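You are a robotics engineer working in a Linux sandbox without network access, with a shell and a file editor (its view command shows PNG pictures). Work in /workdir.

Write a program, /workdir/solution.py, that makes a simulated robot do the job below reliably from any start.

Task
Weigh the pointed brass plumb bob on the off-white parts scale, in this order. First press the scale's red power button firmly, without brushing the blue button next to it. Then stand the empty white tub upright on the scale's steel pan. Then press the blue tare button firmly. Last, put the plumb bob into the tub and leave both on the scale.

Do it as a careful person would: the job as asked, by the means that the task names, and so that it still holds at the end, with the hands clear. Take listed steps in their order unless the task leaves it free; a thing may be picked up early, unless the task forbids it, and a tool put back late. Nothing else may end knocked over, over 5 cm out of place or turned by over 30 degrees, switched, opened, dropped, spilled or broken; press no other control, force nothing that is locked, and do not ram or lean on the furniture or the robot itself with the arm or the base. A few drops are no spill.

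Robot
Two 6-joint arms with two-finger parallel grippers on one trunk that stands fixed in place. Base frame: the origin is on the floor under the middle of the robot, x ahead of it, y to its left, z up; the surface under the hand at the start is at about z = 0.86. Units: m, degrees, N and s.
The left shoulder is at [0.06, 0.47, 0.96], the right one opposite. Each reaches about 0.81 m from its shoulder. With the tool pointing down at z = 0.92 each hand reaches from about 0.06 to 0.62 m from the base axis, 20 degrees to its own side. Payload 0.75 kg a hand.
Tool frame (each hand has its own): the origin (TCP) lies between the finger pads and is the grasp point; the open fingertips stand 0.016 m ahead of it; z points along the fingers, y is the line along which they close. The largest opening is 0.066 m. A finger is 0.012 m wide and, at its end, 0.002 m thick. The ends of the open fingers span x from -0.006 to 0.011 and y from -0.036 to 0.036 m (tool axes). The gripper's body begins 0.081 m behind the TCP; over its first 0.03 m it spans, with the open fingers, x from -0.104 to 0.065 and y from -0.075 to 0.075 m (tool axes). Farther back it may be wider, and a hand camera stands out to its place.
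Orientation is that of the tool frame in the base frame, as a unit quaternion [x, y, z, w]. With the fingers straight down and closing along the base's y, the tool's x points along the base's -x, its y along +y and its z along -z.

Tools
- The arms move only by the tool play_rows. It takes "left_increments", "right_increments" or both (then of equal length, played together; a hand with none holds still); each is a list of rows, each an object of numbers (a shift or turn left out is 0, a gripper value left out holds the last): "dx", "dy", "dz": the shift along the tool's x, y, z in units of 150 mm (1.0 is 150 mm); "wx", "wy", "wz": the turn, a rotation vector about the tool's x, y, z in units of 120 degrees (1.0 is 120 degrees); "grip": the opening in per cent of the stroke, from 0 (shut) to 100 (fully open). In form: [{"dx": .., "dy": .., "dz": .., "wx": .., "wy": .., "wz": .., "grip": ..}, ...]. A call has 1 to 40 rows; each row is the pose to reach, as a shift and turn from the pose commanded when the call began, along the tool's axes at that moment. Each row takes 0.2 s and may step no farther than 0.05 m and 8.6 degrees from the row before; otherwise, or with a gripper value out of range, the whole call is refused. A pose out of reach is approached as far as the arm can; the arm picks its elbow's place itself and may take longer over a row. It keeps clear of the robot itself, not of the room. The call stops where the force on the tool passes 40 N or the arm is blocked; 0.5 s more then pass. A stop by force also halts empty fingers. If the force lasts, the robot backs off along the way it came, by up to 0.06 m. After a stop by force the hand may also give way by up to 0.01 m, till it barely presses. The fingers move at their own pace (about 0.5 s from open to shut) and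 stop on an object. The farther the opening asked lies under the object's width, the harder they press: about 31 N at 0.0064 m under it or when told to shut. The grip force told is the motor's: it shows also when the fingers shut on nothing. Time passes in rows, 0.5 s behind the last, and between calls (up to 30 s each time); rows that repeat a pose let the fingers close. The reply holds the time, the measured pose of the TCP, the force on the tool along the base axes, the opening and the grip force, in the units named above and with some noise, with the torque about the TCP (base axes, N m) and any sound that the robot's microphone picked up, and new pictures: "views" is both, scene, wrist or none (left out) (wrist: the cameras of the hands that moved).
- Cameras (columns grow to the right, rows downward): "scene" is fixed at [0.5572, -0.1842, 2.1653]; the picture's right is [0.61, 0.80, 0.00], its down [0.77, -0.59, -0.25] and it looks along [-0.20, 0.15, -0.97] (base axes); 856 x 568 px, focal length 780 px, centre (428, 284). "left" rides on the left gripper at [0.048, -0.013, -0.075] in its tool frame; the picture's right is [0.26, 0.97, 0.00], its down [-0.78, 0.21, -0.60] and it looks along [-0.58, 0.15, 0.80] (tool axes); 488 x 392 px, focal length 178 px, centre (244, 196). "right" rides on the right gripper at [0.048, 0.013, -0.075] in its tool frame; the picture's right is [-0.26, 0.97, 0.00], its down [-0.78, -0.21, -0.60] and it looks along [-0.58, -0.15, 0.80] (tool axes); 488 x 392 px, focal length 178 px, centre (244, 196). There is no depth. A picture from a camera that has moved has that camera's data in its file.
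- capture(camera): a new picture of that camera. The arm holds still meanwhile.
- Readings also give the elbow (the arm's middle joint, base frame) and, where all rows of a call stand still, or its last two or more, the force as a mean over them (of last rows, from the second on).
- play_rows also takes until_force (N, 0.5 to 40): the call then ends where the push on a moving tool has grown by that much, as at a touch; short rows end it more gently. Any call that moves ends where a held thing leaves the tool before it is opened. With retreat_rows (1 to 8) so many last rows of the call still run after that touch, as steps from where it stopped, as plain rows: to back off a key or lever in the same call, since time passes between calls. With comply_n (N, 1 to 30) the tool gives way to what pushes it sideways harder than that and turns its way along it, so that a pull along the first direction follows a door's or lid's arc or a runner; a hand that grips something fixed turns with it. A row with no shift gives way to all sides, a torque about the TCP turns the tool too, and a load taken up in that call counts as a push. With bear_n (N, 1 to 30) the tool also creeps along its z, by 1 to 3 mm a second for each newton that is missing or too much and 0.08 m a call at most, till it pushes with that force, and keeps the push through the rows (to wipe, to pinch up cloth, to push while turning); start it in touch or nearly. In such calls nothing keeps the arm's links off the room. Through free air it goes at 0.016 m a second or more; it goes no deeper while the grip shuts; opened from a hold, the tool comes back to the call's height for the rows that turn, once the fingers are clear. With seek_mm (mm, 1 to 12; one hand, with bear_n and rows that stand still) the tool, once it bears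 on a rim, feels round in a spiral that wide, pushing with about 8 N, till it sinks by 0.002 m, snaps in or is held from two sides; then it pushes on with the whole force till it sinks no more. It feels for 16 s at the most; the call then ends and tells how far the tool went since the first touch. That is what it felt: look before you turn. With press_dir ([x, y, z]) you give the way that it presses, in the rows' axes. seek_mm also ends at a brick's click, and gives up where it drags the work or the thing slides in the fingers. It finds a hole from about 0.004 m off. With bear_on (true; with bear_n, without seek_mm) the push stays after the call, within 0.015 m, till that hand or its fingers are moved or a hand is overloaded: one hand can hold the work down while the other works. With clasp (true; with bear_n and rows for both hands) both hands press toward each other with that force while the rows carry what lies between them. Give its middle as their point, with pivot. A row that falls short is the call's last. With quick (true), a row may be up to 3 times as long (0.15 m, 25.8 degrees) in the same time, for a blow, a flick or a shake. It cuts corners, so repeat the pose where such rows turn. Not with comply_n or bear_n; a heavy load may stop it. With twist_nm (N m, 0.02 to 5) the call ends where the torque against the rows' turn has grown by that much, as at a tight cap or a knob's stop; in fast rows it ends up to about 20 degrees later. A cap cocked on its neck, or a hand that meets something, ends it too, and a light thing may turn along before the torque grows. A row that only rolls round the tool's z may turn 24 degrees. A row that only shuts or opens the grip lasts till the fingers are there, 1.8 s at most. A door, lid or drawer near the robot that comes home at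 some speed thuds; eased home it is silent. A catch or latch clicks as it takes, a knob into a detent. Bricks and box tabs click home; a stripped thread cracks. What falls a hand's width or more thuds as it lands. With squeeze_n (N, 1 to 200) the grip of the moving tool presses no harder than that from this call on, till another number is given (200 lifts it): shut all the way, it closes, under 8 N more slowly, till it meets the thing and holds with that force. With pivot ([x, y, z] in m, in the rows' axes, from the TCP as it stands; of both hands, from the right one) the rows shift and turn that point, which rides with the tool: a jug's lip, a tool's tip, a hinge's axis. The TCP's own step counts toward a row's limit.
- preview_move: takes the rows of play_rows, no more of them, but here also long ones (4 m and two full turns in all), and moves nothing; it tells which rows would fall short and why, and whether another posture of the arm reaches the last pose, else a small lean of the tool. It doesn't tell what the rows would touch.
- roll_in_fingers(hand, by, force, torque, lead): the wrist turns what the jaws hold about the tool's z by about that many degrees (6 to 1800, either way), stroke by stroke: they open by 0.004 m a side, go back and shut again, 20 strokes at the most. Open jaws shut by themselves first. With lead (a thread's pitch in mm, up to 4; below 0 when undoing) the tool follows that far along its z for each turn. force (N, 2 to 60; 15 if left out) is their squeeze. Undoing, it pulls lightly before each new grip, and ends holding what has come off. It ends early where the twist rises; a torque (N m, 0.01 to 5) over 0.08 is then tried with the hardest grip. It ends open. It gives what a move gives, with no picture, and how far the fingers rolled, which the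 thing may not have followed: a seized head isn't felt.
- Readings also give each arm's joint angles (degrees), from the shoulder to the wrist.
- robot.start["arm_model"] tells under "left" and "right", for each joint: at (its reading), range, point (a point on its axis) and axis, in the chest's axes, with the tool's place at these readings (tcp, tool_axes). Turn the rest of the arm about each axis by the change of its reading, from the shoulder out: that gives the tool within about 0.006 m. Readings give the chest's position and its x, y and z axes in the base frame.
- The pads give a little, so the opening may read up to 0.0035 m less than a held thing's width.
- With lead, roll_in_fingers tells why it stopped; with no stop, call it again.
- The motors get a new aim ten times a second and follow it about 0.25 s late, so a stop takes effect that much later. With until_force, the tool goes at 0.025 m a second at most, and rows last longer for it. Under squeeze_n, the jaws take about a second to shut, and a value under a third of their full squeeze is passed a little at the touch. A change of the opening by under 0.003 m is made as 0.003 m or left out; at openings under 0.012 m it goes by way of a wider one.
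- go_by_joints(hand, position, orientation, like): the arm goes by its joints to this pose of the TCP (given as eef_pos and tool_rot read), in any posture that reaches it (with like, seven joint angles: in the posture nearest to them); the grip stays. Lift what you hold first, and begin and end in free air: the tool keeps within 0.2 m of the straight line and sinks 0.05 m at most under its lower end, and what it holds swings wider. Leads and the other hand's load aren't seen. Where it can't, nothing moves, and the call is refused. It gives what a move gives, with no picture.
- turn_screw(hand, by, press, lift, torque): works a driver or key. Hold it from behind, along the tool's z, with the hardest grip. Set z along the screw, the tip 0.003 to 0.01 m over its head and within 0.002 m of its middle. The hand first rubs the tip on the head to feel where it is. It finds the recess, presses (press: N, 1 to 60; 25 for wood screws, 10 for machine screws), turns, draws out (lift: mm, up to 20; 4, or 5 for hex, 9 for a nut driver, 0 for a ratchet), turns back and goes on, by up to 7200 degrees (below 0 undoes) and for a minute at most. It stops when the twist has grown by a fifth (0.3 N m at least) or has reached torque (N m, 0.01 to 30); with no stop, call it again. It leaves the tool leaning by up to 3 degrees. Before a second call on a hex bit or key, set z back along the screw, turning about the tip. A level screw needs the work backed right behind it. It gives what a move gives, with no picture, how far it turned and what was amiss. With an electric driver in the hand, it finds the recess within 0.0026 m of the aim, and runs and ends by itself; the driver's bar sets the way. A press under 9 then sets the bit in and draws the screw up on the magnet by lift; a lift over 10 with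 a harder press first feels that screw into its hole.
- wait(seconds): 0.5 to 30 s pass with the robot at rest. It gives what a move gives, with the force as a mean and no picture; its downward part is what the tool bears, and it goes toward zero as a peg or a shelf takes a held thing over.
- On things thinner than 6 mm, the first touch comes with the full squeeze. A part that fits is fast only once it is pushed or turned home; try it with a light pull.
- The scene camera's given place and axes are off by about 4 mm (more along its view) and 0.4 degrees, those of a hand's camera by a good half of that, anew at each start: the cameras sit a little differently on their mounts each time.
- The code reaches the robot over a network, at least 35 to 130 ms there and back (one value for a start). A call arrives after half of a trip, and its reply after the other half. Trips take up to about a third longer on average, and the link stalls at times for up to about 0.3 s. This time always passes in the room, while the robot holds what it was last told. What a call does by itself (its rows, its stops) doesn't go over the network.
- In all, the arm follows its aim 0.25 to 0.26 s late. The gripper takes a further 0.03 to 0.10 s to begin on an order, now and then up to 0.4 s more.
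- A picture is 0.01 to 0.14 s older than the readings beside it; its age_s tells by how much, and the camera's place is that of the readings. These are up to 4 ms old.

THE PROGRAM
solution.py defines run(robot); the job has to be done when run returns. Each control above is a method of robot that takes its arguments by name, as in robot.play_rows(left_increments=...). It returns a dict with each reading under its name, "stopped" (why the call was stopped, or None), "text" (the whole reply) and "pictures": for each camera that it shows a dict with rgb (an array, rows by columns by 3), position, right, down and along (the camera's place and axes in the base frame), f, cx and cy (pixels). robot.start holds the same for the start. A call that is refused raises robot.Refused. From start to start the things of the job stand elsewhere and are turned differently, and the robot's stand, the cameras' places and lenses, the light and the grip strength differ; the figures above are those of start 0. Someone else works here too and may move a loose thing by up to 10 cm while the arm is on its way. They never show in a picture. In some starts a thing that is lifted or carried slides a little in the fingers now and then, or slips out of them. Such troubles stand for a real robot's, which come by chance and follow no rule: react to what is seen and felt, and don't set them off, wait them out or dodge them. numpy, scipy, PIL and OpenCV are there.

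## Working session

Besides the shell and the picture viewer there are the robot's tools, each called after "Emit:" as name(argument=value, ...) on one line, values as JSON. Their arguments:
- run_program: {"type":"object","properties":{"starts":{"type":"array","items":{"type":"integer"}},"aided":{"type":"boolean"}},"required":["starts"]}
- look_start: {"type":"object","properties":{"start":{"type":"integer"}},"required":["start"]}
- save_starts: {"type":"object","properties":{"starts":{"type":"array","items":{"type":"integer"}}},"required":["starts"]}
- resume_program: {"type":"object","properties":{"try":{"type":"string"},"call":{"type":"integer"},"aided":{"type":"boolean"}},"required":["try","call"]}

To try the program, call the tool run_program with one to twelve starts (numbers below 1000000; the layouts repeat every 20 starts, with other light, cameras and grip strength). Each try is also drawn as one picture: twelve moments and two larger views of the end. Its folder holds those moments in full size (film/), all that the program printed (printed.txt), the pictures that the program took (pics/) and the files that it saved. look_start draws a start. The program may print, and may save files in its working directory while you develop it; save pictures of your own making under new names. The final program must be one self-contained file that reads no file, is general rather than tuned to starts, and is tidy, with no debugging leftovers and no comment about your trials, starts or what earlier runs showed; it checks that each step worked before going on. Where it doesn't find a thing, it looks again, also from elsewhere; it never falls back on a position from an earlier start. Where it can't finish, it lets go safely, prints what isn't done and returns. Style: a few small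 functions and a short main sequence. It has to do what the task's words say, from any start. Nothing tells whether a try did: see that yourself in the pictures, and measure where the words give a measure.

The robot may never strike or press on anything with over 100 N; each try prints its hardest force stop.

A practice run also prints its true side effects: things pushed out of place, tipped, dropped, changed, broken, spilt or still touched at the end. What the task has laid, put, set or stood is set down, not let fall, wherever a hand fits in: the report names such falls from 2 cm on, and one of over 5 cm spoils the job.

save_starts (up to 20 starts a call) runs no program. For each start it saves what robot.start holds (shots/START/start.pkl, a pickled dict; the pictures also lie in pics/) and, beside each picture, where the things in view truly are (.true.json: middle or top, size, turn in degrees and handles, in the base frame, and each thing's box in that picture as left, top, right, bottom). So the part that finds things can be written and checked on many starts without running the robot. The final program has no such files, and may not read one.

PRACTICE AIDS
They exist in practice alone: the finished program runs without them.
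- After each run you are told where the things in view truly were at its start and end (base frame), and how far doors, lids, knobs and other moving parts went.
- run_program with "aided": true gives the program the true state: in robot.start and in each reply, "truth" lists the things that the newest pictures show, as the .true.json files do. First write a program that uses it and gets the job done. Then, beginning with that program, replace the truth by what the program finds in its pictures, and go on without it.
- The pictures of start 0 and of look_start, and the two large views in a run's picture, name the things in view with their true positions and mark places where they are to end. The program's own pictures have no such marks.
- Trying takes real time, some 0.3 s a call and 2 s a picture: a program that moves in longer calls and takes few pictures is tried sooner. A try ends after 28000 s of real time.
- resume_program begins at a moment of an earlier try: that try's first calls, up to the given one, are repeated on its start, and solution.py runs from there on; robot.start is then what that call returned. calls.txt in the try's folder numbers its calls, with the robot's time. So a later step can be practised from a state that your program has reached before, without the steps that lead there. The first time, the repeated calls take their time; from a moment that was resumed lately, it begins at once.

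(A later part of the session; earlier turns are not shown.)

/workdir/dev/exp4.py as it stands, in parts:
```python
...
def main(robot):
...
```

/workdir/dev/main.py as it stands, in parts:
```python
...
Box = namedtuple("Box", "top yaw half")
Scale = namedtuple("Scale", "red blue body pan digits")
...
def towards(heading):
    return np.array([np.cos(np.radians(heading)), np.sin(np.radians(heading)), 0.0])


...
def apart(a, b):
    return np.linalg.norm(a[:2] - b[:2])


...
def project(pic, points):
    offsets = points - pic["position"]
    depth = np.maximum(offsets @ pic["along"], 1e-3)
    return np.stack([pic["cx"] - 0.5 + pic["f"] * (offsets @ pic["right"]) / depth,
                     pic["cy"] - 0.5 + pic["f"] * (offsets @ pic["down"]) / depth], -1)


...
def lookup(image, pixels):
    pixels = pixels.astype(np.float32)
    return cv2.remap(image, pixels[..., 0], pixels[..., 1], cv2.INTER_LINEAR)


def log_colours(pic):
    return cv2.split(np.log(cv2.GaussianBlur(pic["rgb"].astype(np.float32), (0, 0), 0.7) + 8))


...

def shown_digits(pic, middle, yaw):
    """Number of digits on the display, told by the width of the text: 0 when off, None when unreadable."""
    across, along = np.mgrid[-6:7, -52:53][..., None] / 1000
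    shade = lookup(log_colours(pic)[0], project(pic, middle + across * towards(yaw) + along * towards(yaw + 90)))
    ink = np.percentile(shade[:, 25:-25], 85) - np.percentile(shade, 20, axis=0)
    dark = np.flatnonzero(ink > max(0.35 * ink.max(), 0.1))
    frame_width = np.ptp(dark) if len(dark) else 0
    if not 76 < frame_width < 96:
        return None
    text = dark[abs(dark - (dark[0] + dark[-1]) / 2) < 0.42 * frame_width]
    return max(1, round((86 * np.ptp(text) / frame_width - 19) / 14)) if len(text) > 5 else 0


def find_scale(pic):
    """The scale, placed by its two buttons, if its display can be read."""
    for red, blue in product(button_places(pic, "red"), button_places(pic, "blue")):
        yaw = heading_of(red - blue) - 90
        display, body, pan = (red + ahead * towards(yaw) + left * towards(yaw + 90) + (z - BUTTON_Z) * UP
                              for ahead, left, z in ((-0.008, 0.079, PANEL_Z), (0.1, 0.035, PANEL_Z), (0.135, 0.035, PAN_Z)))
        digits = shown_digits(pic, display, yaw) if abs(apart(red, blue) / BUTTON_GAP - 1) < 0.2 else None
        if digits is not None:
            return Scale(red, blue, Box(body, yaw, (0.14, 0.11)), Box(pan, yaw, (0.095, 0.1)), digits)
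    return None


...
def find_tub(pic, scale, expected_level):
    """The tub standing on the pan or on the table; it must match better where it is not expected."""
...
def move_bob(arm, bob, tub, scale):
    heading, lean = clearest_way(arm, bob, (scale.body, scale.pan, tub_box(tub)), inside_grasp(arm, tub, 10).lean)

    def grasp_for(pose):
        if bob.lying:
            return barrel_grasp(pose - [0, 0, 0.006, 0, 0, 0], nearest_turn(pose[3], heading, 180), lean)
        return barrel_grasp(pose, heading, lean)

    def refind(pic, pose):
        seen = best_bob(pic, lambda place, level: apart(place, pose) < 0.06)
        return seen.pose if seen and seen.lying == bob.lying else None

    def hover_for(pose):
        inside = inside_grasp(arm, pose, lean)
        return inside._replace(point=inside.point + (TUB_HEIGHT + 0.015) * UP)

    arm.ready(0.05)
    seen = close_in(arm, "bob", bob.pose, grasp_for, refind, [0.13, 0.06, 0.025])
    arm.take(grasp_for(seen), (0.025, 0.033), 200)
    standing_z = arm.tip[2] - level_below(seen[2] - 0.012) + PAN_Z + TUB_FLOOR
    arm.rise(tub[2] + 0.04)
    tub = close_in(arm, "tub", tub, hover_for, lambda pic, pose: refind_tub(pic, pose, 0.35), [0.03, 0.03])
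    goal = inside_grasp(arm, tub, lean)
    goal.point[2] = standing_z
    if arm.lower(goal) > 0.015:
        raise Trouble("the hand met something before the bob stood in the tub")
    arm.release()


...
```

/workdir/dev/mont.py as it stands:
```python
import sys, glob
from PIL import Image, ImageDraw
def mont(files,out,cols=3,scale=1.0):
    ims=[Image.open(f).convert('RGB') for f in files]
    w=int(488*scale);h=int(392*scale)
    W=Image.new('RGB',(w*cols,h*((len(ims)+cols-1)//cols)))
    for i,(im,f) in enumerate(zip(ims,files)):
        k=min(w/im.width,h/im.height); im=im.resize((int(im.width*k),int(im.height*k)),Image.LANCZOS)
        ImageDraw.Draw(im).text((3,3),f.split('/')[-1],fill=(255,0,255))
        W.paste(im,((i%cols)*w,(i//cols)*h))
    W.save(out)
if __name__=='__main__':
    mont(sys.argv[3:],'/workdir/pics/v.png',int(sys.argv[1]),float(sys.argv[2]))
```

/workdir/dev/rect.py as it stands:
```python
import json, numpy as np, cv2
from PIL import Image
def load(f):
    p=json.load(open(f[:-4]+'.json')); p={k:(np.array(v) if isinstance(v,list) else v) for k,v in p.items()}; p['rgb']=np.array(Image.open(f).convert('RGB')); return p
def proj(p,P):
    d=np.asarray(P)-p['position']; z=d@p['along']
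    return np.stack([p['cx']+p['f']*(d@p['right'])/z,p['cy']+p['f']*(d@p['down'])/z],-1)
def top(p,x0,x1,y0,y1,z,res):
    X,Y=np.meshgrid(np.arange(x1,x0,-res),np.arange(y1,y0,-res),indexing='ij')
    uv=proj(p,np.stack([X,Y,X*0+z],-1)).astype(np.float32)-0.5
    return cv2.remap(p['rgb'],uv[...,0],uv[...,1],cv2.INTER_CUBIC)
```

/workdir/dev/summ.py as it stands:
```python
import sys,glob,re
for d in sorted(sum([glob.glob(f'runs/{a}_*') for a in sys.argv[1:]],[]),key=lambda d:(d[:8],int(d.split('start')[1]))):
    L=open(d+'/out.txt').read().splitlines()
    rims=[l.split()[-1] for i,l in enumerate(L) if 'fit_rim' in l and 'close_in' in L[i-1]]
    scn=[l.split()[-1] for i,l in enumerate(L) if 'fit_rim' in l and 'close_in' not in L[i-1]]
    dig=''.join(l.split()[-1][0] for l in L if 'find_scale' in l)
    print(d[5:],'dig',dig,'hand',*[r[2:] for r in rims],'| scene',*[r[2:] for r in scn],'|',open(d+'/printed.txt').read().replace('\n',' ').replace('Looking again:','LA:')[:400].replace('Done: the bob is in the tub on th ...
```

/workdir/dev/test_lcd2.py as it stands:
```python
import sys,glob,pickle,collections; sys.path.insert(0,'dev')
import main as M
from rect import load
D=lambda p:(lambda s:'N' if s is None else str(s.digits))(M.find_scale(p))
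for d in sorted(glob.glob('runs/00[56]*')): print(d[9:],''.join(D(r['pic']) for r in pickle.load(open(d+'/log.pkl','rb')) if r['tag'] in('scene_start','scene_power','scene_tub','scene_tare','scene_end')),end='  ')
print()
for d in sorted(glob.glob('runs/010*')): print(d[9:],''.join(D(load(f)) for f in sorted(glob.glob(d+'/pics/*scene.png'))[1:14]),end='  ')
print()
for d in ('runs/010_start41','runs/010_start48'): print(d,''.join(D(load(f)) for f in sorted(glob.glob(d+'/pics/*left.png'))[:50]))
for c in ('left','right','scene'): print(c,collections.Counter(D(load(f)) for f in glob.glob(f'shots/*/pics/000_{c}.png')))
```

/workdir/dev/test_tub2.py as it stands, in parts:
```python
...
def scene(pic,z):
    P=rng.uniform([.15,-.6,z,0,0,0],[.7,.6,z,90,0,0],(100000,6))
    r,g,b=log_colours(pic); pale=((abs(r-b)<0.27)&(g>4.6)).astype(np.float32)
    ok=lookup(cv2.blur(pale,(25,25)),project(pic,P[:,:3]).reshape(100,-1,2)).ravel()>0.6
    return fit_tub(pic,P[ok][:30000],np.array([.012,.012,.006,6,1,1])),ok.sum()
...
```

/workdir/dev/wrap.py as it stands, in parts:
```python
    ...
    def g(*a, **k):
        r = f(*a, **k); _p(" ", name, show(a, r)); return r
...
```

View /workdir/pics/v.png

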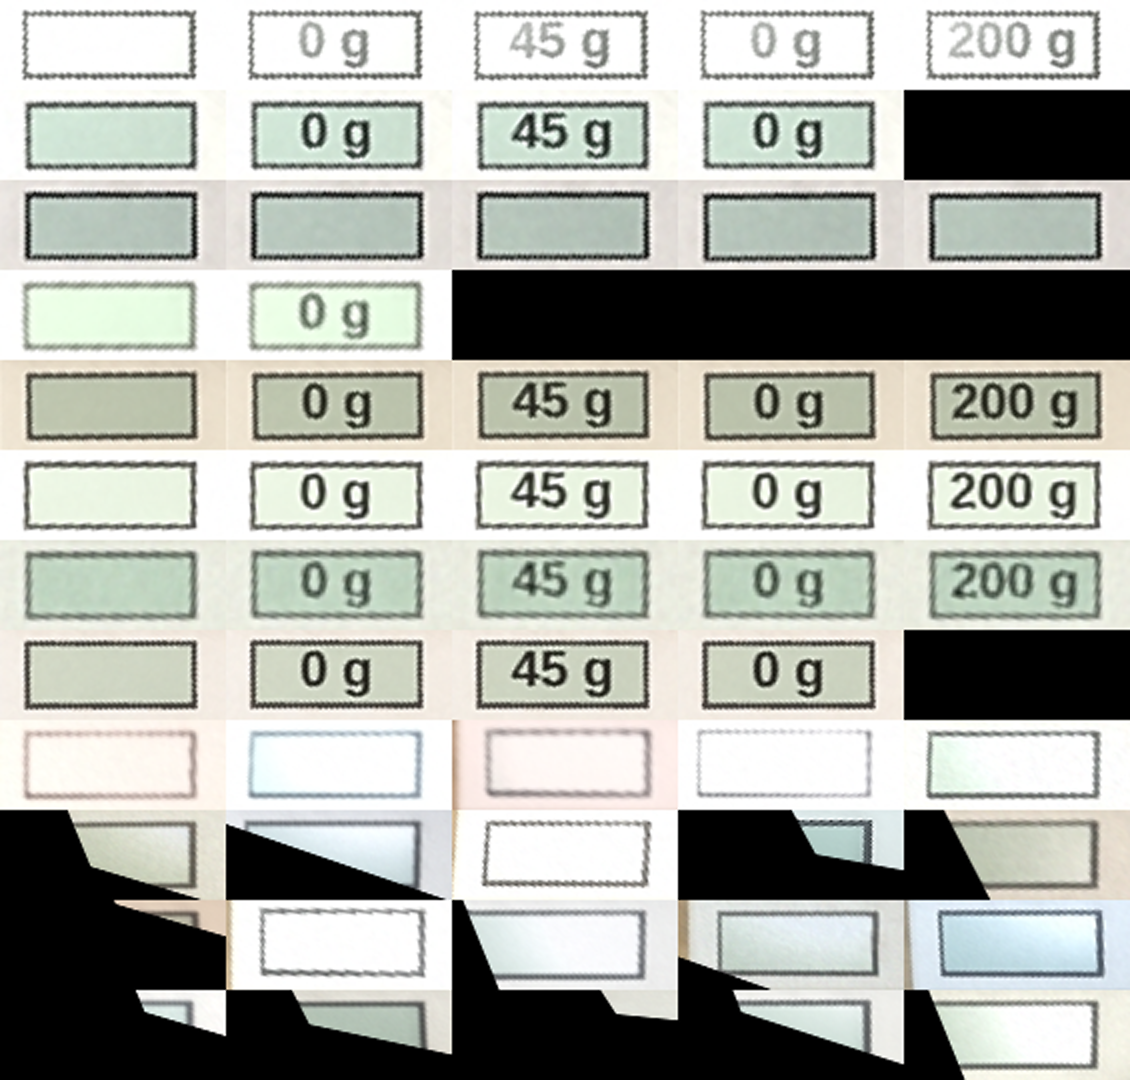

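```bash
cd /workdir && python3 - <<'E'
s=open('dev/main.py').read()
a=s.index('def shown_digits'); b=s.index('def find_scale')
new='''def shown_digits(pic, middle, yaw):
    """Number of digits on the display, told by the width of the text: 0 when off, None when unreadable."""
    across, along = np.mgrid[-7:8, -56:57][..., None] / 1000
    shade = lookup(log_colours(pic)[0], project(pic, middle + across * towards(yaw) + along * towards(yaw + 90)))
    ground = cv2.morphologyEx(shade, cv2.MORPH_CLOSE, np.ones((1, 15)))
    ink = (ground - shade).mean(0)
    first, last = ink[:22].argmax(), 91 + ink[91:].argmax()
    if min(ink[first], ink[last]) < 0.08 or not 76 < last - first < 94 or np.ptp(ground[:, first:last]) > 0.7:
        return None
    text = ink[first + 7:last - 6]
    if text.max() < 0.1:
        return 0
    width = 84 * np.ptp(np.flatnonzero(text > 0.35 * text.max())) / (last - first)
    return max(1, round((width - 19) / 14))


'''
open('dev/main.py','w').write(s[:a]+new+s[b:])
E
python3 dev/test_lcd2.py
cat > dev/test_lcd3.py <<'E'
import sys,glob,pickle,collections,inspect; sys.path.insert(0,'dev')
import numpy as np
import main as M
from rect import load
src=inspect.getsource(M.shown_digits).replace("    if min(ink[first]","    REC.append([min(ink[first], ink[last]), last-first, np.ptp(ground[:, first:last]), ink[first + 7:last - 6].max(), 0])\n    if min(ink[first]").replace("    return max(1,","    REC[-1][4]=width\n    return max(1,")
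M.REC=[]; exec(src,M.__dict__)
pics=[r['pic'] for d in sorted(glob.glob('runs/00[56]*')) for r in pickle.load(open(d+'/log.pkl','rb')) if r['tag'] in('scene_start','scene_power','scene_tub','scene_tare','scene_end')]
pics+=[load(f) for d in sys.argv[1:] for f in sorted(glob.glob(f'runs/{d}*/pics/*scene.png')) if '000_' not in f]
out=collections.defaultdict(list)
for p in pics:
    M.REC.clear(); s=M.find_scale(p)
    out[s and s.digits].append(M.REC[-1] if M.REC else [0]*5)
np.set_printoptions(precision=3,suppress=True)
for k,v in out.items(): v=np.array(v); print(k,len(v),v.min(0),v.max(0))
E
python3 dev/test_lcd3.py 010
```

```text
start16 01212  start0 0121  start10 00000  start13 01  start14 01213  start2 01213  start3 01213  start4 0121  start5 01213  start6 00000  start7 01213  start8 01213  start9 01213  
start40 01122111333  start41 0112221111111  start43 0112211111133  start44 01122111333  start45 0112211111133  start46 01122111333  start47 01122111333  start48 NNNNNNNNNNNNN  start49 01122111333  start50 0111122111333  start53 0111122111333  start56 0112222222222  
runs/010_start41 0N2NNNN1NNNN1NN1NNNNNNN3N
runs/010_start48 0N0N1N1N1N1N1N1N1N1N1N1N1N1N1N1N1N1N1N1N1N1N1N1N1N
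left Counter({'0': 70, 'N': 10})
right Counter({'N': 61, '0': 19})
scene Counter({'N': 40, '0': 40})
0 32 [ 0.209 81.     0.006  0.003  0.   ] [ 0.772 84.     0.114  0.017  0.   ]
1 96 [ 0.213 81.     0.083  0.441 32.   ] [ 0.801 84.     0.263  1.472 33.805]
2 56 [ 0.208 81.     0.079  0.485 40.   ] [ 0.809 84.     0.453  1.476 47.122]
3 38 [ 0.221 81.     0.146  0.541 58.699] [ 0.794 84.     0.246  1.331 61.463]
None 62 [0 0 0 0 0] [0 0 0 0 0]
```

```bash
cd /workdir && python3 - <<'E'
s=open('dev/main.py').read()
s=s.replace("""    if text.max() < 0.1:
        return 0
    width = 84 * np.ptp(np.flatnonzero(text > 0.35 * text.max())) / (last - first)
    return max(1, round((width - 19) / 14))
""","""    if text.max() < 0.1:
        return 0
    width = 83 * abs(2 * np.flatnonzero(text > 0.3 * text.max()) + 1 - len(text)).max() / (last - first)
    return max(1, round((width - 20) / 13.5))
""")
s=s.replace('told by the width of the text: 0 when off, None when unreadable.','told by the centred text\'s width: 0 when off, None when unreadable.')
open('dev/main.py','w').write(s)
E
python3 dev/test_lcd2.py; python3 dev/test_lcd3.py 010 009
```

```text
start16 01213  start0 0121  start10 00000  start13 01  start14 01213  start2 01213  start3 01213  start4 0121  start5 01213  start6 00000  start7 01213  start8 01213  start9 01213  
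start40 01122111333  start41 0112221111111  start43 0112211111133  start44 01122111333  start45 0112211111133  start46 01122111333  start47 01122111333  start48 NNNNNNNNNNNNN  start49 01122111333  start50 0111122111333  start53 0111122111333  start56 0112222222222  
runs/010_start41 0N2NNNN1NNNN1NN1NNNNNNN3N
runs/010_start48 0N0N1N1N1N1N1N1N1N1N1N1N1N1N1N1N1N1N1N1N1N1N1N1N1N
left Counter({'0': 70, 'N': 10})
right Counter({'N': 61, '0': 19})
scene Counter({'N': 40, '0': 40})
0 33 [ 0.209 81.     0.006  0.003  0.   ] [ 0.772 84.     0.114  0.017  0.   ]
1 101 [ 0.213 81.     0.083  0.441 33.   ] [ 0.801 84.     0.263  1.472 35.864]
2 57 [ 0.208 81.     0.153  0.485 45.452] [ 0.809 84.     0.453  1.476 48.585]
3 42 [ 0.221 81.     0.079  0.496 59.   ] [ 0.794 84.     0.246  1.331 62.756]
None 62 [0 0 0 0 0] [0 0 0 0 0]
```

```bash
cd /workdir && sed -i 's/refind_tub(pic, pose, 0.35)/refind_tub(pic, pose, 0.4)/' dev/main.py && cat dev/main.py dev/wrap.py > solution.py
```

```text
(no output)
```

Emit:
run_program(starts=[48,56,41,45])

```text
start 48: the program ran to its end; ended at 926 s after 634 calls; force stops 0; side effects: none; picture: runs/013_start48/film.png
truly, at the start (base frame, m): scale power button middle [0.35, 0.015, 0.908], slid to -0.0 (shut 0.0, open 0.003); weighing tub middle [0.46, -0.253, 0.89], turned 70.0 degrees; scale top [0.485, 0.05, 0.924], turned -90.0 degrees; scale tare button middle [0.35, -0.028, 0.908], slid to -0.0 (shut 0.0, open 0.003); plumb bob middle [0.448, 0.3, 0.885], turned -172.0 degrees; scale pan middle [0.485, 0.05, 0.921], slid to -0.0 (shut -0.002, open 0.01); parts scale middle [0.45, 0.05, 0.882], turned -90.0 degrees; pine offcut middle [0.67, -0.17, 0.879], turned -88.0 degrees; subfloor sample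 middle [0.67, -0.28, 0.879], turned -90.0 degrees
truly, at the end (base frame, m): scale power button middle [0.35, 0.015, 0.909], slid to -0.0 (shut 0.0, open 0.003); weighing tub middle [0.46, -0.253, 0.89], turned 70.0 degrees; scale top [0.485, 0.05, 0.924], turned -90.0 degrees; scale tare button middle [0.35, -0.028, 0.909], slid to -0.0 (shut 0.0, open 0.003); plumb bob middle [0.448, 0.3, 0.885], turned -172.0 degrees
truly, parts that move: scale power button slides from 0 (shut) to 3 (open) mm: -0 at the start, -0 to 3 on the way, -0 at the end; scale tare button slides from 0 (shut) to 3 (open) mm: -0 at the start, -0 to -0 on the way, -0 at the end; scale pan slides from -2 (shut) to 10 (open) mm: -0 at the start, -0 to -0 on the way, -0 at the end; right cleat screw slides from 0 (shut) to 20 (open) mm: 0 at the start, 0 to 0 on the way, 0 at the end
Looking again: the scale is nowhere to be seen
Looking again: the tub is not where it was seen
Looking again: the scale is nowhere to be seen
Looking again: the scale is nowhere to be seen
Looking again: the tub is not where it was seen
Not done: stand the tub on the pan; tare the scale; put the bob into the tub.

start 56: the program ran to its end; ended at 141 s after 93 calls; force stops 0; side effects: none; picture: runs/013_start56/film.png
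truly, at the start (base frame, m): scale power button middle [0.25, 0.115, 0.908], slid to -0.0 (shut 0.0, open 0.003); weighing tub middle [0.36, -0.143, 0.89], turned -16.0 degrees; scale top [0.385, 0.15, 0.924], turned -90.0 degrees; scale tare button middle [0.25, 0.072, 0.908], slid to -0.0 (shut 0.0, open 0.003); plumb bob middle [0.239, 0.314, 0.885], turned 93.0 degrees; scale pan middle [0.385, 0.15, 0.921], slid to -0.0 (shut -0.002, open 0.01); parts scale middle [0.35, 0.15, 0.882], turned -90.0 degrees; pine offcut middle [0.57, -0.07, 0.879], turned -88.0 degrees; subfloor sample middle [0.57, -0.18, 0.879], turned -90.0 degrees; filled panel middle [0.615, 0.16, 0.869], turned -90.0 degrees; brass bar pull middle [0.58, -0.312, 0.869], turned 0.0 degrees
truly, at the end (base frame, m): scale power button middle [0.25, 0.115, 0.908], slid to -0.0 (shut 0.0, open 0.003); weighing tub middle [0.374, 0.15, 0.953], turned -67.0 degrees; scale top [0.385, 0.15, 0.924], turned -90.0 degrees; scale tare button middle [0.25, 0.072, 0.908], slid to -0.0 (shut 0.0, open 0.003); plumb bob middle [0.38, 0.155, 0.952], turned 22.0 degrees; index card middle [0.53, -0.7, 0.861], turned -90.0 degrees; marked drawer front middle [0.55, 0.53, 0.869], turned -88.0 degrees; tags bin middle [0.56, -0.53, 0.88], turned 0.0 degrees
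truly, parts that move: scale power button slides from 0 (shut) to 3 (open) mm: -0 at the start, -0 to 3 on the way, -0 at the end; scale tare button slides from 0 (shut) to 3 (open) mm: -0 at the start, -0 to 3 on the way, -0 at the end; scale pan slides from -2 (shut) to 10 (open) mm: -0 at the start, -0 to 1.9 on the way, 0.4 at the end
Done: the bob is in the tub on the tared scale.

start 41: the program ran to its end; ended at 137 s after 95 calls; force stops 0; side effects: none; picture: runs/013_start41/film.png
truly, at the start (base frame, m): scale power button middle [0.3, 0.065, 0.908], slid to -0.0 (shut 0.0, open 0.003); weighing tub middle [0.324, -0.197, 0.89], turned -167.0 degrees; scale top [0.435, 0.1, 0.924], turned -90.0 degrees; scale tare button middle [0.3, 0.022, 0.908], slid to -0.0 (shut 0.0, open 0.003); plumb bob middle [0.382, 0.297, 0.885], turned -139.0 degrees; scale pan middle [0.435, 0.1, 0.921], slid to -0.0 (shut -0.002, open 0.01); parts scale middle [0.4, 0.1, 0.882], turned -90.0 degrees; pine offcut middle [0.62, -0.12, 0.879], turned -88.0 degrees; subfloor sample middle [0.62, -0.23, 0.879], turned -90.0 degrees
truly, at the end (base frame, m): scale power button middle [0.3, 0.065, 0.908], slid to -0.0 (shut 0.0, open 0.003); weighing tub middle [0.429, 0.1, 0.953], turned -166.0 degrees; scale top [0.435, 0.1, 0.924], turned -90.0 degrees; scale tare button middle [0.3, 0.022, 0.908], slid to -0.0 (shut 0.0, open 0.003); plumb bob middle [0.431, 0.097, 0.952], turned 148.0 degrees; index card middle [0.58, -0.75, 0.861], turned -90.0 degrees; tags bin middle [0.61, -0.58, 0.88], turned 0.0 degrees
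truly, parts that move: scale power button slides from 0 (shut) to 3 (open) mm: -0 at the start, -0 to 3 on the way, -0 at the end; scale tare button slides from 0 (shut) to 3 (open) mm: -0 at the start, -0 to 3 on the way, -0 at the end; scale pan slides from -2 (shut) to 10 (open) mm: -0 at the start, -0 to 1.4 on the way, 0.4 at the end
Done: the bob is in the tub on the tared scale.

start 45: the program ran to its end; ended at 137 s after 90 calls; force stops 0; side effects: none; picture: runs/013_start45/film.png
truly, at the start (base frame, m): scale power button middle [0.3, 0.015, 0.908], slid to -0.0 (shut 0.0, open 0.003); weighing tub middle [0.357, -0.314, 0.89], turned -90.0 degrees; scale top [0.435, 0.05, 0.924], turned -90.0 degrees; scale tare button middle [0.3, -0.028, 0.908], slid to -0.0 (shut 0.0, open 0.003); plumb bob middle [0.342, 0.256, 0.885], turned 106.0 degrees; scale pan middle [0.435, 0.05, 0.921], slid to -0.0 (shut -0.002, open 0.01); parts scale middle [0.4, 0.05, 0.882], turned -90.0 degrees; pine offcut middle [0.62, -0.17, 0.879], turned -88.0 degrees; subfloor sample middle [0.62, -0.28, 0.879], turned -90.0 degrees; filled panel middle [0.665, 0.06, 0.869], turned -90.0 degrees
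truly, at the end (base frame, m): scale power button middle [0.3, 0.015, 0.908], slid to -0.0 (shut 0.0, open 0.003); weighing tub middle [0.434, 0.052, 0.953], turned -93.0 degrees; scale top [0.435, 0.05, 0.924], turned -90.0 degrees; scale tare button middle [0.3, -0.028, 0.908], slid to -0.0 (shut 0.0, open 0.003); plumb bob middle [0.431, 0.055, 0.952], turned 13.0 degrees; index card middle [0.58, -0.8, 0.861], turned -90.0 degrees; tags bin middle [0.61, -0.63, 0.88], turned 0.0 degrees
truly, parts that move: scale power button slides from 0 (shut) to 3 (open) mm: -0 at the start, -0 to 3 on the way, -0 at the end; scale tare button slides from 0 (shut) to 3 (open) mm: -0 at the start, -0 to 3 on the way, -0 at the end; scale pan slides from -2 (shut) to 10 (open) mm: -0 at the start, -0 to 1.6 on the way, 0.4 at the end
Done: the bob is in the tub on the tared scale.
```

```bash
cd /workdir && python3 dev/summ.py 013; grep -v "go<\|button_places" runs/013_start48/out.txt | head -80; ls runs/013_start48/pics | head -60 | tr '\n' ' '
```

```text
013_start41 dig 01213 hand 89 71 58 49 54 | scene 29 84 69 23 69 24 68 23 | DONE 
013_start45 dig 01213 hand 91 78 65 63 59 | scene 41 82 80 45 80 45 81 45 | DONE 
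013_start48 dig NN0NNN0NNNNNNNN0NNNNNNN0NNNN0NNNNN0NNNNNNNNNNNNNNNN0NNNNNNNNNN0NNNNNNNNN0NNNNNNNN1NNNNNNNNNNNNNNNNNNNNN0NNNNNNNNNNNNNNNNNNNNNN0NNNNNN1 hand 31 37 | scene 14 33 13 33 37 52 20 19 24 22 31 28 43 35 47 60 14 34 13 33 34 54 | LA: the scale is nowhere to be seen LA: the tub is not where it was seen LA: the scale is nowhere to be seen LA: the scale is nowhere to be seen LA: the tub is not where it was seen Not done: stand the tub on the pan; tare the scale; put the bob into the tub. 
013_start56 dig 01213 hand 77 77 60 59 69 68 | scene 28 84 69 41 69 39 70 39 | DONE 
  find_scale None
  find_scale None
  find_scale red [0.3544 0.0176 0.909 ] pan [0.4887 0.055  0.924 ] yaw 1.0 digits 0
31.4 r bear<<genexpr><press 15 [0.3531 0.0223 0.9109]  w 0.0 F [6.1, 8.2, 18.7] click
  find_scale None
  find_scale None
  find_scale None
  find_scale red [0.3552 0.0178 0.909 ] pan [0.4898 0.0544 0.924 ] yaw 0.7 digits 0
71.5 r bear<<genexpr><press 15 [0.3503 0.0183 0.9109]  w 0.0 F [3.9, 4.5, 20.2] click
  find_scale None
  find_scale None
  find_scale None
  find_scale None
  find_scale None
  find_scale None
  find_scale None
  find_scale None
  find_scale red [0.3557 0.0208 0.909 ] pan [0.4904 0.057  0.924 ] yaw 0.5 digits 0
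140.7 r bear<<genexpr><press 15 [0.3509 0.0191 0.9112]  w 0.0 F [5.9, 7.7, 20.1] click
  find_scale None
  find_scale None
  find_scale None
  find_scale None
  find_scale None
  find_scale None
  find_scale None
  find_scale red [0.3546 0.0205 0.909 ] pan [0.4891 0.0575 0.924 ] yaw 0.9 digits 0
186.9 r bear<<genexpr><press 15 [0.3538 0.0225 0.9111]  w 0.0 F [7.1, 11.8, 19.7] click
  find_scale None
  find_scale None
  find_scale None
  find_scale None
  find_scale red [0.3558 0.0217 0.909 ] pan [0.4905 0.058  0.924 ] yaw 0.6 digits 0
229.3 r bear<<genexpr><press 15 [0.3529 0.0218 0.9111]  w 0.0 F [5.0, 9.6, 20.2] click
  find_scale None
  find_scale None
  find_scale None
  find_scale None
  find_scale None
  find_scale red [0.3548 0.019  0.909 ] pan [0.4895 0.0552 0.924 ] yaw 0.5 digits 0
273.0 r bear<<genexpr><press 15 [0.3534 0.0234 0.911 ]  w 0.0 F [3.1, 3.5, 17.3] click
  find_scale None
  find_scale None
  find_scale None
  find_scale None
  find_scale None
  find_scale None
  find_scale None
  find_scale None
  find_scale None
  find_scale None
  find_scale None
  find_scale None
  find_scale None
  find_scale None
  find_scale None
  find_scale None
  find_scale red [0.356  0.0197 0.909 ] pan [0.4905 0.0566 0.924 ] yaw 0.8 digits 0
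382.2 r bear<<genexpr><press 15 [0.3542 0.0229 0.9111]  w 0.0 F [5.6, 10.8, 18.3] click
  find_scale None
  find_scale None
  find_scale None
  find_scale None
  find_scale None
  find_scale None
  find_scale None
  find_scale None
  find_scale None
  find_scale None
  find_scale red [0.3559 0.0202 0.909 ] pan [0.4906 0.0566 0.924 ] yaw 0.6 digits 0
461.9 r bear<<genexpr><press 15 [0.3538 0.0224 0.9111]  w 0.0 F [5.1, 10.1, 18.8] click
  find_scale None
  find_scale None
  find_scale None
  find_scale None
  find_scale None
  find_scale None
  find_scale None
  find_scale None
  find_scale None
000_left.json 000_left.png 000_right.json 000_right.png 000_scene.json 000_scene.png 006_scene.json 006_scene.png 007_scene.json 007_scene.png 010_right.json 010_right.png 017_right.json 017_right.png 019_right.json 019_right.png 021_right.json 021_right.png 031_scene.json 031_scene.png 032_scene.json 032_scene.png 035_left.json 035_left.png 042_right.json 042_right.png 049_right.json 049_right.png 051_right.json 051_right.png 053_right.json 053_right.png 062_scene.json 062_scene.png 063_scene.json 063_scene.png 067_left.json 067_left.png 073_right.json 073_right.png 079_left.json 079_left.png 081_left.json 081_left.png 087_right.json 087_right.png 093_left.json 093_left.png 100_right.json 100_right.png 106_right.json 106_right.png 108_right.json 108_right.png 110_right.json 110_right.png 119_scene.json 119_scene.png 120_scene.json 120_scene.png 
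```

```bash
cd /workdir/runs/013_start48/pics && python3 /workdir/dev/mont.py 3 1 006_scene.png 010_right.png 017_right.png 035_left.png 042_right.png 067_left.png 073_right.png 079_left.png 100_right.png
```

```text
(no output)
```

View /workdir/pics/v.png

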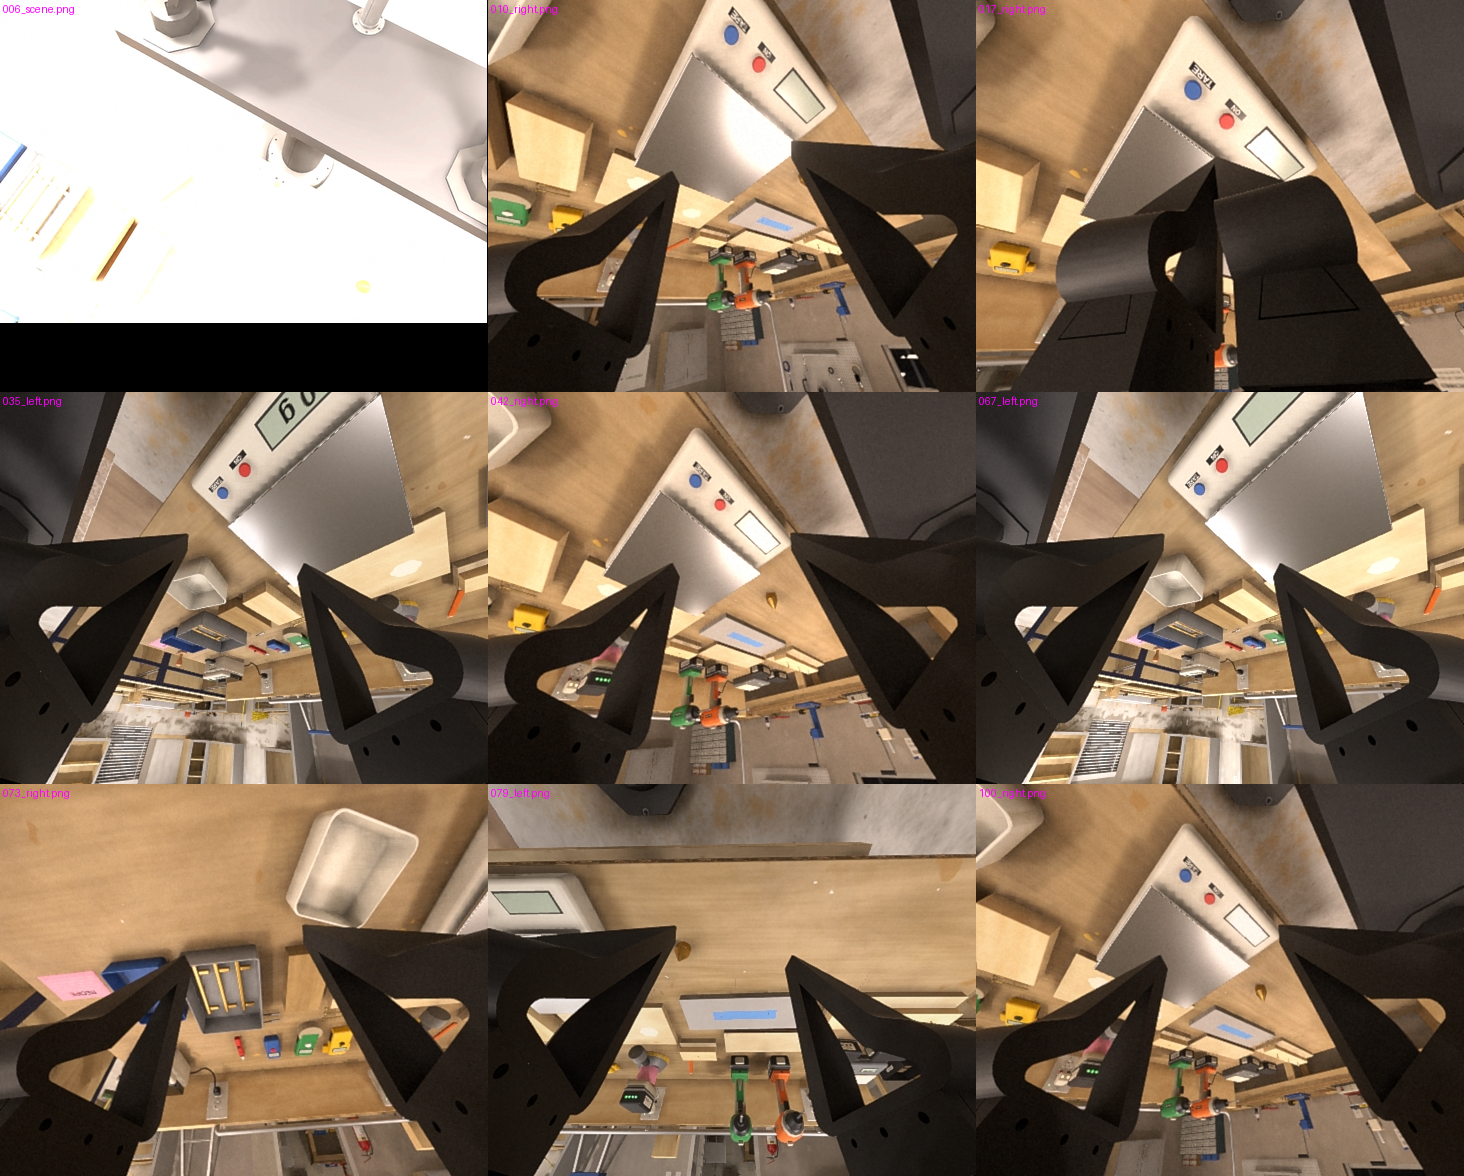

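```bash
cd /workdir && cat > dev/t48.py <<'E'
import sys,glob; sys.path.insert(0,'dev')
import numpy as np
import main as M
from rect import load
np.set_printoptions(precision=3,suppress=True)
red=np.array([0.35,0.015,0.909]); sc=M.Scale(red,red,M.Box(red+[0.1,0.035,0],0,(0.14,0.11)),M.Box(red+[0.135,0.035,0.015],0,(0.095,0.1)),1)
f0=M.fit_rim; L=[]
def f(*a):
    r=f0(*a); L.append(r); return r
M.fit_rim=f
for fn in sorted(glob.glob('runs/013_start48/pics/*t.png'))[:70]:
    p=load(fn)
    if p['position'][2]<1.1: continue
    L.clear(); M.find_tub(p,sc,M.TABLE)
    print(fn[-13:],p['position'],*[f"{'TRUE' if M.apart(t,np.array([0.46,-0.253]))<0.04 else ''} {t[:3]} {m:.2f} |" for t,m in L])
E
python3 dev/t48.py
```

```text
/000_left.png [0.234 0.06  1.181]  [0.39  0.078 0.972] 0.42 |  [0.607 0.473 0.913] 0.34 |
000_right.png [ 0.261 -0.162  1.181]  [0.422 0.04  0.987] 0.30 |  [ 0.69  -0.446  0.923] 0.28 |
010_right.png [ 0.323 -0.075  1.161]  [0.384 0.03  0.977] 0.24 |  [0.613 0.466 0.911] 0.23 |
/035_left.png [0.299 0.08  1.172]  [0.423 0.079 0.981] 0.45 |  [ 0.703 -0.424  0.919] 0.35 |
042_right.png [ 0.27  -0.063  1.167]  [0.428 0.069 0.97 ] 0.23 |  [0.162 0.158 0.911] 0.26 |
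/067_left.png [0.298 0.081 1.171]  [0.42  0.078 0.987] 0.46 |  [ 0.617 -0.462  0.92 ] 0.51 |
073_right.png [ 0.391 -0.398  1.182]  [ 0.7   -0.479  0.918] 0.28 |
/079_left.png [0.257 0.404 1.179]  [0.43  0.134 0.971] 0.33 |  [0.217 0.588 0.922] 0.31 |
/081_left.png [0.382 0.398 1.186]  [0.469 0.153 0.983] 0.32 |  [0.614 0.503 0.91 ] 0.25 |
087_right.png [ 0.257 -0.405  1.179]  [ 0.688 -0.485  0.911] 0.32 |
/093_left.png [0.396 0.227 1.18 ]  [0.426 0.119 0.985] 0.42 |  [ 0.624 -0.372  0.921] 0.36 |
100_right.png [ 0.269 -0.065  1.168]  [0.425 0.05  0.981] 0.24 |  [0.627 0.317 0.909] 0.21 |
/123_left.png [0.3   0.082 1.171]  [0.388 0.05  0.984] 0.38 |  [ 0.626 -0.466  0.915] 0.50 |
/125_left.png [0.256 0.401 1.177]  [0.431 0.136 0.976] 0.32 |  [0.284 0.142 0.926] 0.27 |
131_right.png [ 0.391 -0.399  1.182]  [ 0.71  -0.488  0.91 ] 0.27 |
133_right.png [ 0.361 -0.096  1.152]  [0.401 0.017 0.986] 0.23 |  [0.62  0.296 0.912] 0.22 |
136_right.png [ 0.403 -0.221  1.171]  [ 0.431 -0.023  0.989] 0.26 |  [ 0.713 -0.473  0.923] 0.34 |
138_right.png [ 0.264 -0.072  1.182]  [0.428 0.054 0.972] 0.23 |  [0.622 0.312 0.913] 0.23 |
/161_left.png [0.297 0.082 1.172]  [0.42  0.078 0.985] 0.45 |  [ 0.687 -0.423  0.925] 0.39 |
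167_right.png [ 0.263 -0.242  1.178]  [ 0.43  -0.037  0.986] 0.33 |  [ 0.664 -0.462  0.912] 0.31 |
169_right.png [ 0.268 -0.064  1.172]  [0.432 0.055 0.969] 0.24 |  [0.626 0.316 0.911] 0.22 |
/193_left.png [0.302 0.081 1.171]  [0.389 0.05  0.983] 0.38 |  [ 0.695 -0.414  0.924] 0.37 |
/195_left.png [0.254 0.403 1.177]  [0.428 0.124 0.976] 0.33 |  [0.624 0.131 0.917] 0.34 |
201_right.png [ 0.398 -0.227  1.18 ]  [ 0.45  -0.043  0.981] 0.28 |  [ 0.64  -0.461  0.92 ] 0.33 |
203_right.png [ 0.268 -0.067  1.173]  [0.426 0.046 0.979] 0.26 |  [0.617 0.311 0.914] 0.19 |
/227_left.png [0.299 0.079 1.171]  [0.422 0.078 0.985] 0.43 |  [ 0.624 -0.473  0.914] 0.51 |
232_right.png [ 0.399 -0.226  1.181]  [ 0.452 -0.042  0.984] 0.26 |  [ 0.641 -0.463  0.919] 0.34 |
235_right.png [ 0.254 -0.405  1.179]  [ 0.685 -0.489  0.914] 0.34 |
/240_left.png [0.393 0.397 1.181]  [0.475 0.155 0.986] 0.32 |  [0.617 0.505 0.909] 0.25 |
/242_left.png [0.396 0.227 1.18 ]  [0.431 0.116 0.977] 0.43 |  [ 0.561 -0.355  0.921] 0.28 |
248_right.png [ 0.362 -0.094  1.15 ]  [0.4   0.021 0.978] 0.20 |  [0.625 0.297 0.911] 0.19 |
/253_left.png [0.258 0.405 1.178]  [0.5   0.067 0.986] 0.29 |  [0.636 0.123 0.91 ] 0.33 |
258_right.png [ 0.391 -0.398  1.181]  [ 0.7   -0.476  0.921] 0.29 |
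/264_left.png [0.263 0.241 1.178]  [0.402 0.121 0.968] 0.46 |  [ 0.65  -0.386  0.924] 0.50 |
269_right.png [ 0.263 -0.241  1.179]  [ 0.426 -0.044  0.988] 0.33 |  [ 0.702 -0.465  0.918] 0.32 |
271_right.png [ 0.27  -0.064  1.173]  [0.427 0.072 0.974] 0.24 |  [0.159 0.155 0.915] 0.27 |
/279_left.png [0.299 0.081 1.171]  [0.423 0.079 0.981] 0.44 |  [ 0.621 -0.472  0.915] 0.52 |
284_right.png [ 0.271 -0.065  1.167]  [0.42  0.005 0.99 ] 0.24 |  [0.608 0.451 0.911] 0.16 |
/307_left.png [0.302 0.083 1.172]  [0.423 0.08  0.982] 0.43 |  [ 0.705 -0.42   0.919] 0.37 |
312_right.png [ 0.397 -0.227  1.183]  [ 0.45  -0.039  0.992] 0.35 |  [ 0.641 -0.464  0.924] 0.30 |
314_right.png [ 0.268 -0.238  1.176]  [ 0.426 -0.041  0.988] 0.31 |  [0.608 0.283 0.914] 0.21 |
316_right.png [ 0.383 -0.403  1.183]  [ 0.632 -0.445  0.923] 0.33 |
/322_left.png [0.263 0.242 1.179]  [0.4   0.124 0.974] 0.48 |  [ 0.681 -0.438  0.923] 0.62 |
327_right.png [ 0.256 -0.405  1.18 ]  [ 0.686 -0.484  0.913] 0.29 |
329_right.png [ 0.357 -0.096  1.155]  [0.4   0.022 0.977] 0.21 |  [0.621 0.297 0.913] 0.23 |
/334_left.png [0.397 0.229 1.181]  [0.411 0.116 0.978] 0.43 |  [ 0.625 -0.38   0.914] 0.35 |
340_right.png [ 0.269 -0.065  1.169]  [0.419 0.005 0.991] 0.25 |  [0.162 0.165 0.916] 0.26 |
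```

```bash
cd /workdir && cat > dev/t48b.py <<'E'
import sys,glob,json; sys.path.insert(0,'dev')
import numpy as np
import main as M
from rect import load
np.set_printoptions(precision=3,suppress=True,linewidth=200)
p=load('runs/013_start48/pics/073_right.png'); r,g,b=M.log_colours(p)
for name,(x,y) in dict(floor=(350,80),wall=(325,60),wall2=(380,90),rim=(300,75),table=(150,60),table2=(270,130),scale=(470,110),finger=(60,270),finger2=(420,300)).items(): print(name,p['rgb'][y,x],round(float(r[y,x]-b[y,x]),2),round(float(g[y,x]-b[y,x]),2))
print(json.load(open('shots/0/pics/000_right.true.json')))
E
python3 dev/t48b.py; cat dev/tubset.py; cat dev/tubeval.py
```

```text
floor [230 206 175] 0.27 0.16
wall [210 184 159] 0.27 0.15
wall2 [216 189 160] 0.29 0.16
rim [174 146 117] 0.39 0.22
table [210 166 117] 0.56 0.33
table2 [189 145  98] 0.62 0.36
scale [186 161 140] 0.27 0.14
finger [26 19 11] 0.55 0.32
finger2 [32 26 20] 0.4 0.22
{'time_s': 0.0, 'things': [{'name': 'scale power button', 'centre': [0.3, 0.015, 0.908], 'handles': [[0.3, 0.015, 0.911]], 'moves': 'slides', 'axis': [0.0, 0.0, -1.0], 'now': -0.0, 'shut_open': [0.0, 0.003], 'box': [332, 97, 344, 109]}, {'name': 'weighing tub', 'centre': [0.404, -0.182, 0.89], 'size': [0.12, 0.12, 0.06], 'yaw': -68.0, 'tilt': 0, 'foot_top_z': [0.86, 0.92], 'box': [196, 140, 274, 216]}, {'name': 'scale', 'top': [0.435, 0.05, 0.924], 'size': [0.2, 0.19], 'yaw': -90.0}, {'name': 'scale tare button', 'centre': [0.3, -0.028, 0.908], 'handles': [[0.3, -0.028, 0.911]], 'moves': 'slides', 'axis': [0.0, 0.0, -1.0], 'now': -0.0, 'shut_open': [0.0, 0.003], 'box': [304, 105, 315, 117]}, {'name': 'plumb bob', 'centre': [0.359, 0.209, 0.885], 'size': [0.03, 0.03, 0.05], 'yaw': -180.0, 'tilt': 0, 'foot_top_z': [0.86, 0.91], 'box': [430, 93, 467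, 114]}, {'name': 'scale pan', 'centre': [0.435, 0.05, 0.921], 'moves': 'slides', 'axis': [0.0, 0.0, -1.0], 'now': -0.0, 'shut_open': [-0.002, 0.01], 'box': [296, 103, 440, 222]}, {'name': 'parts scale', 'centre': [0.4, 0.05, 0.882], 'size': [0.22, 0.28, 0.045], 'yaw': -90.0, 'tilt': 0, 'foot_top_z': [0.86, 0.905], 'box': [283, 41, 447, 216]}, {'name': 'pine offcut', 'centre': [0.62, -0.17, 0.879], 'size': [0.085, 0.17, 0.038], 'yaw': -88.0, 'tilt': 0, 'foot_top_z': [0.86, 0.898], 'box': [239, 210, 282, 262]}]}
"""Collects labelled tub pictures: (group, name, pic, scale, true rim pose or None, level searched)."""
import sys,pickle,glob,json,re; sys.path.insert(0,'dev')
import main as M, numpy as np
from rect import load
def true_scale(T,shift=0):
    pan=np.array(T['scale']['top'])+shift
    return M.Scale(None,None,M.Box(pan+[-.035,0,-.019],0,(.14,.11)),M.Box(pan,0,(.095,.1)),0)
def pose(t): return np.r_[np.array(t['centre'])+[0,0,.03],t['yaw'],0,0]
S=[]
for d in sorted(glob.glob('runs/00[56]*')):
    for r in pickle.load(open(d+'/log.pkl','rb')):
        T=r['truth']; g={'scene_start':'scene_table','scene_end':'scene_pan','tub140':'near140','tub70':'near70','overtub':'over'}.get(r['tag'])
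        if g: S.append((g,d[9:],r['pic'],true_scale(T),pose(T['weighing tub'])))
END={41:(.429,.099,-166),43:(.388,.056,-3),44:(.391,0,175),45:(.434,.053,-94),46:(.432,-.003,-167),47:(.384,.049,5),49:(.528,-.004,28),50:(.427,.049,-175),53:(.389,.048,85),56:(.377,.151,-67),40:(.439,.049,-91)}
def layout(s):
    T={}
    for f in glob.glob(f'shots/{s%20}/pics/*.true.json')+glob.glob(f'shots/{s%20+20}/pics/*.true.json'):
        for t in json.load(open(f))['things']: T[t['name']]=t
    return T
for s,(x,y,a) in END.items():
    T=layout(s); d=f'runs/010_start{s}/pics/'; p=np.array([x,y,.984,a,0,0]); sc=sorted(glob.glob(d+'*scene.png'))
    S.append(('scene_table',f'start{s}',load(sc[1]),true_scale(T),pose(T['weighing tub'])))
    S.append(('scene_pan',f'start{s}',load(sc[-1] if s!=56 else sc[6]),true_scale(T),p))
    for f in sorted(glob.glob(d+'*left.png'))[1:]:
        pic=load(f); h=pic['position']
        if s!=56 and 1.08<h[2]<1.15 and M.apart(h,p)<.13: S.append(('over',f'start{s}/'+f[-12:-9],pic,true_scale(T),p))
        elif h[2]>1.15 and s in (41,56) and sum(x[0]=='survey_pan' and x[1].startswith(f'start{s}') for x in S)<3: S.append(('survey_pan',f'start{s}/'+f[-12:-9],pic,true_scale(T),p))
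for s in list(range(100,120)):
    T=layout(s)
    for side in ('right','left'): S.append(('survey_'+side,f'shot{s}',load(f'shots/{s}/pics/000_{side}.png'),true_scale(T),pose(T['weighing tub'])))
pickle.dump(S,open('dev/tubset.pkl','wb'))
import collections; print(collections.Counter(x[0] for x in S))
import sys,pickle,collections; sys.path.insert(0,'dev')
import main as M, numpy as np, cv2
from multiprocessing import Pool
cv2.setNumThreads(1)
S=pickle.load(open('dev/tubset.pkl','rb'))
def variant(mix,soft,w):
    def pale_lines(pic):
        _,g,b=M.log_colours(pic); grey,pale=(g+b)/2,M.paleness(pic)
        grid=np.dstack(np.meshgrid(np.arange(grey.shape[1]),np.arange(grey.shape[0]))).astype(np.float32)
        sink=(grid-[pic['cx'],pic['cy']])/pic['f']*pic['along'][2]-[pic['right'][2],pic['down'][2]]
        maps=[]
        for angle in np.arange(8)*22.5:
            along,across=M.towards(angle)[:2],M.towards(angle+90)[:2]
            line=sum(M.lookup(grey,grid+k*along) for k in (-3,-1.5,0,1.5,3))/5
            wall=np.sign(sink@across)[...,None]*across
            ridge=0
            for width in w if pic['position'][2]<1.46 else (2,):
                ridge=np.maximum(ridge,np.minimum(*[line-M.lookup(line,grid+k*across) for k in (width,-width)]))
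            step=np.maximum(line-M.lookup(line,grid+2*wall),0)
            step=step/(step+soft)*M.lookup(pale,grid+3*wall); ridge=ridge/(ridge+.025)
            maps.append((pale*(mix*step+(1-mix)*ridge if mix<=1 else np.maximum(ridge,step*(mix-1)))).astype(np.float32))
        return maps
    return pale_lines
def one(i):
    g,name,pic,sc,p=S[i]; out=[]; f0=M.fit_rim; pl=M.pale_lines; L=pl(pic); M.pale_lines=lambda _:L
    def fr(a,b): r=f0(a,b); out.append(r); return r
    M.fit_rim=fr
    if g.startswith(('scene','survey')): M.find_tub(pic,sc,0)
    else:
        for k in (0.015,0.06,0.09):
            a=M.rng.uniform(0,7); M.refind_tub(pic,p+np.r_[np.cos(a)*k,np.sin(a)*k,0,0,0,0])
    M.fit_rim=f0; M.pale_lines=pl
    ok=lambda q:M.apart(q,p)<(.035 if g.startswith('survey') else .02) and abs((q[3]-p[3]+45)%90-45)<9 and abs(q[2]-p[2])<.025
    return g,name,max([m for q,m in out if ok(q)],default=0),max([m for q,m in out if not ok(q)],default=0)
def report(groups=None):
    with Pool(2) as P: R=P.map(one,[i for i,x in enumerate(S) if not groups or x[0] in groups])
    for g in sorted({r[0] for r in R}):
        t=sorted(r[2] for r in R if r[0]==g); f=sorted(((r[3],r[1]) for r in R if r[0]==g),reverse=True)
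        z=sum(x==0 for x in t); t=t[z:]
        print(f'  {g:13s} missed {z}/{len(t)+z} true',*['%.2f'%x for x in t[:4]],'med %.2f'%np.median(t or [0]),'false',*['%.2f'%x[0] for x in f[:4]],f[0][1],flush=True)
if __name__=='__main__':
    for a in sys.argv[1:]:
        print(a)
        if a!='main': M.pale_lines=variant(*eval(a))
        report()
```

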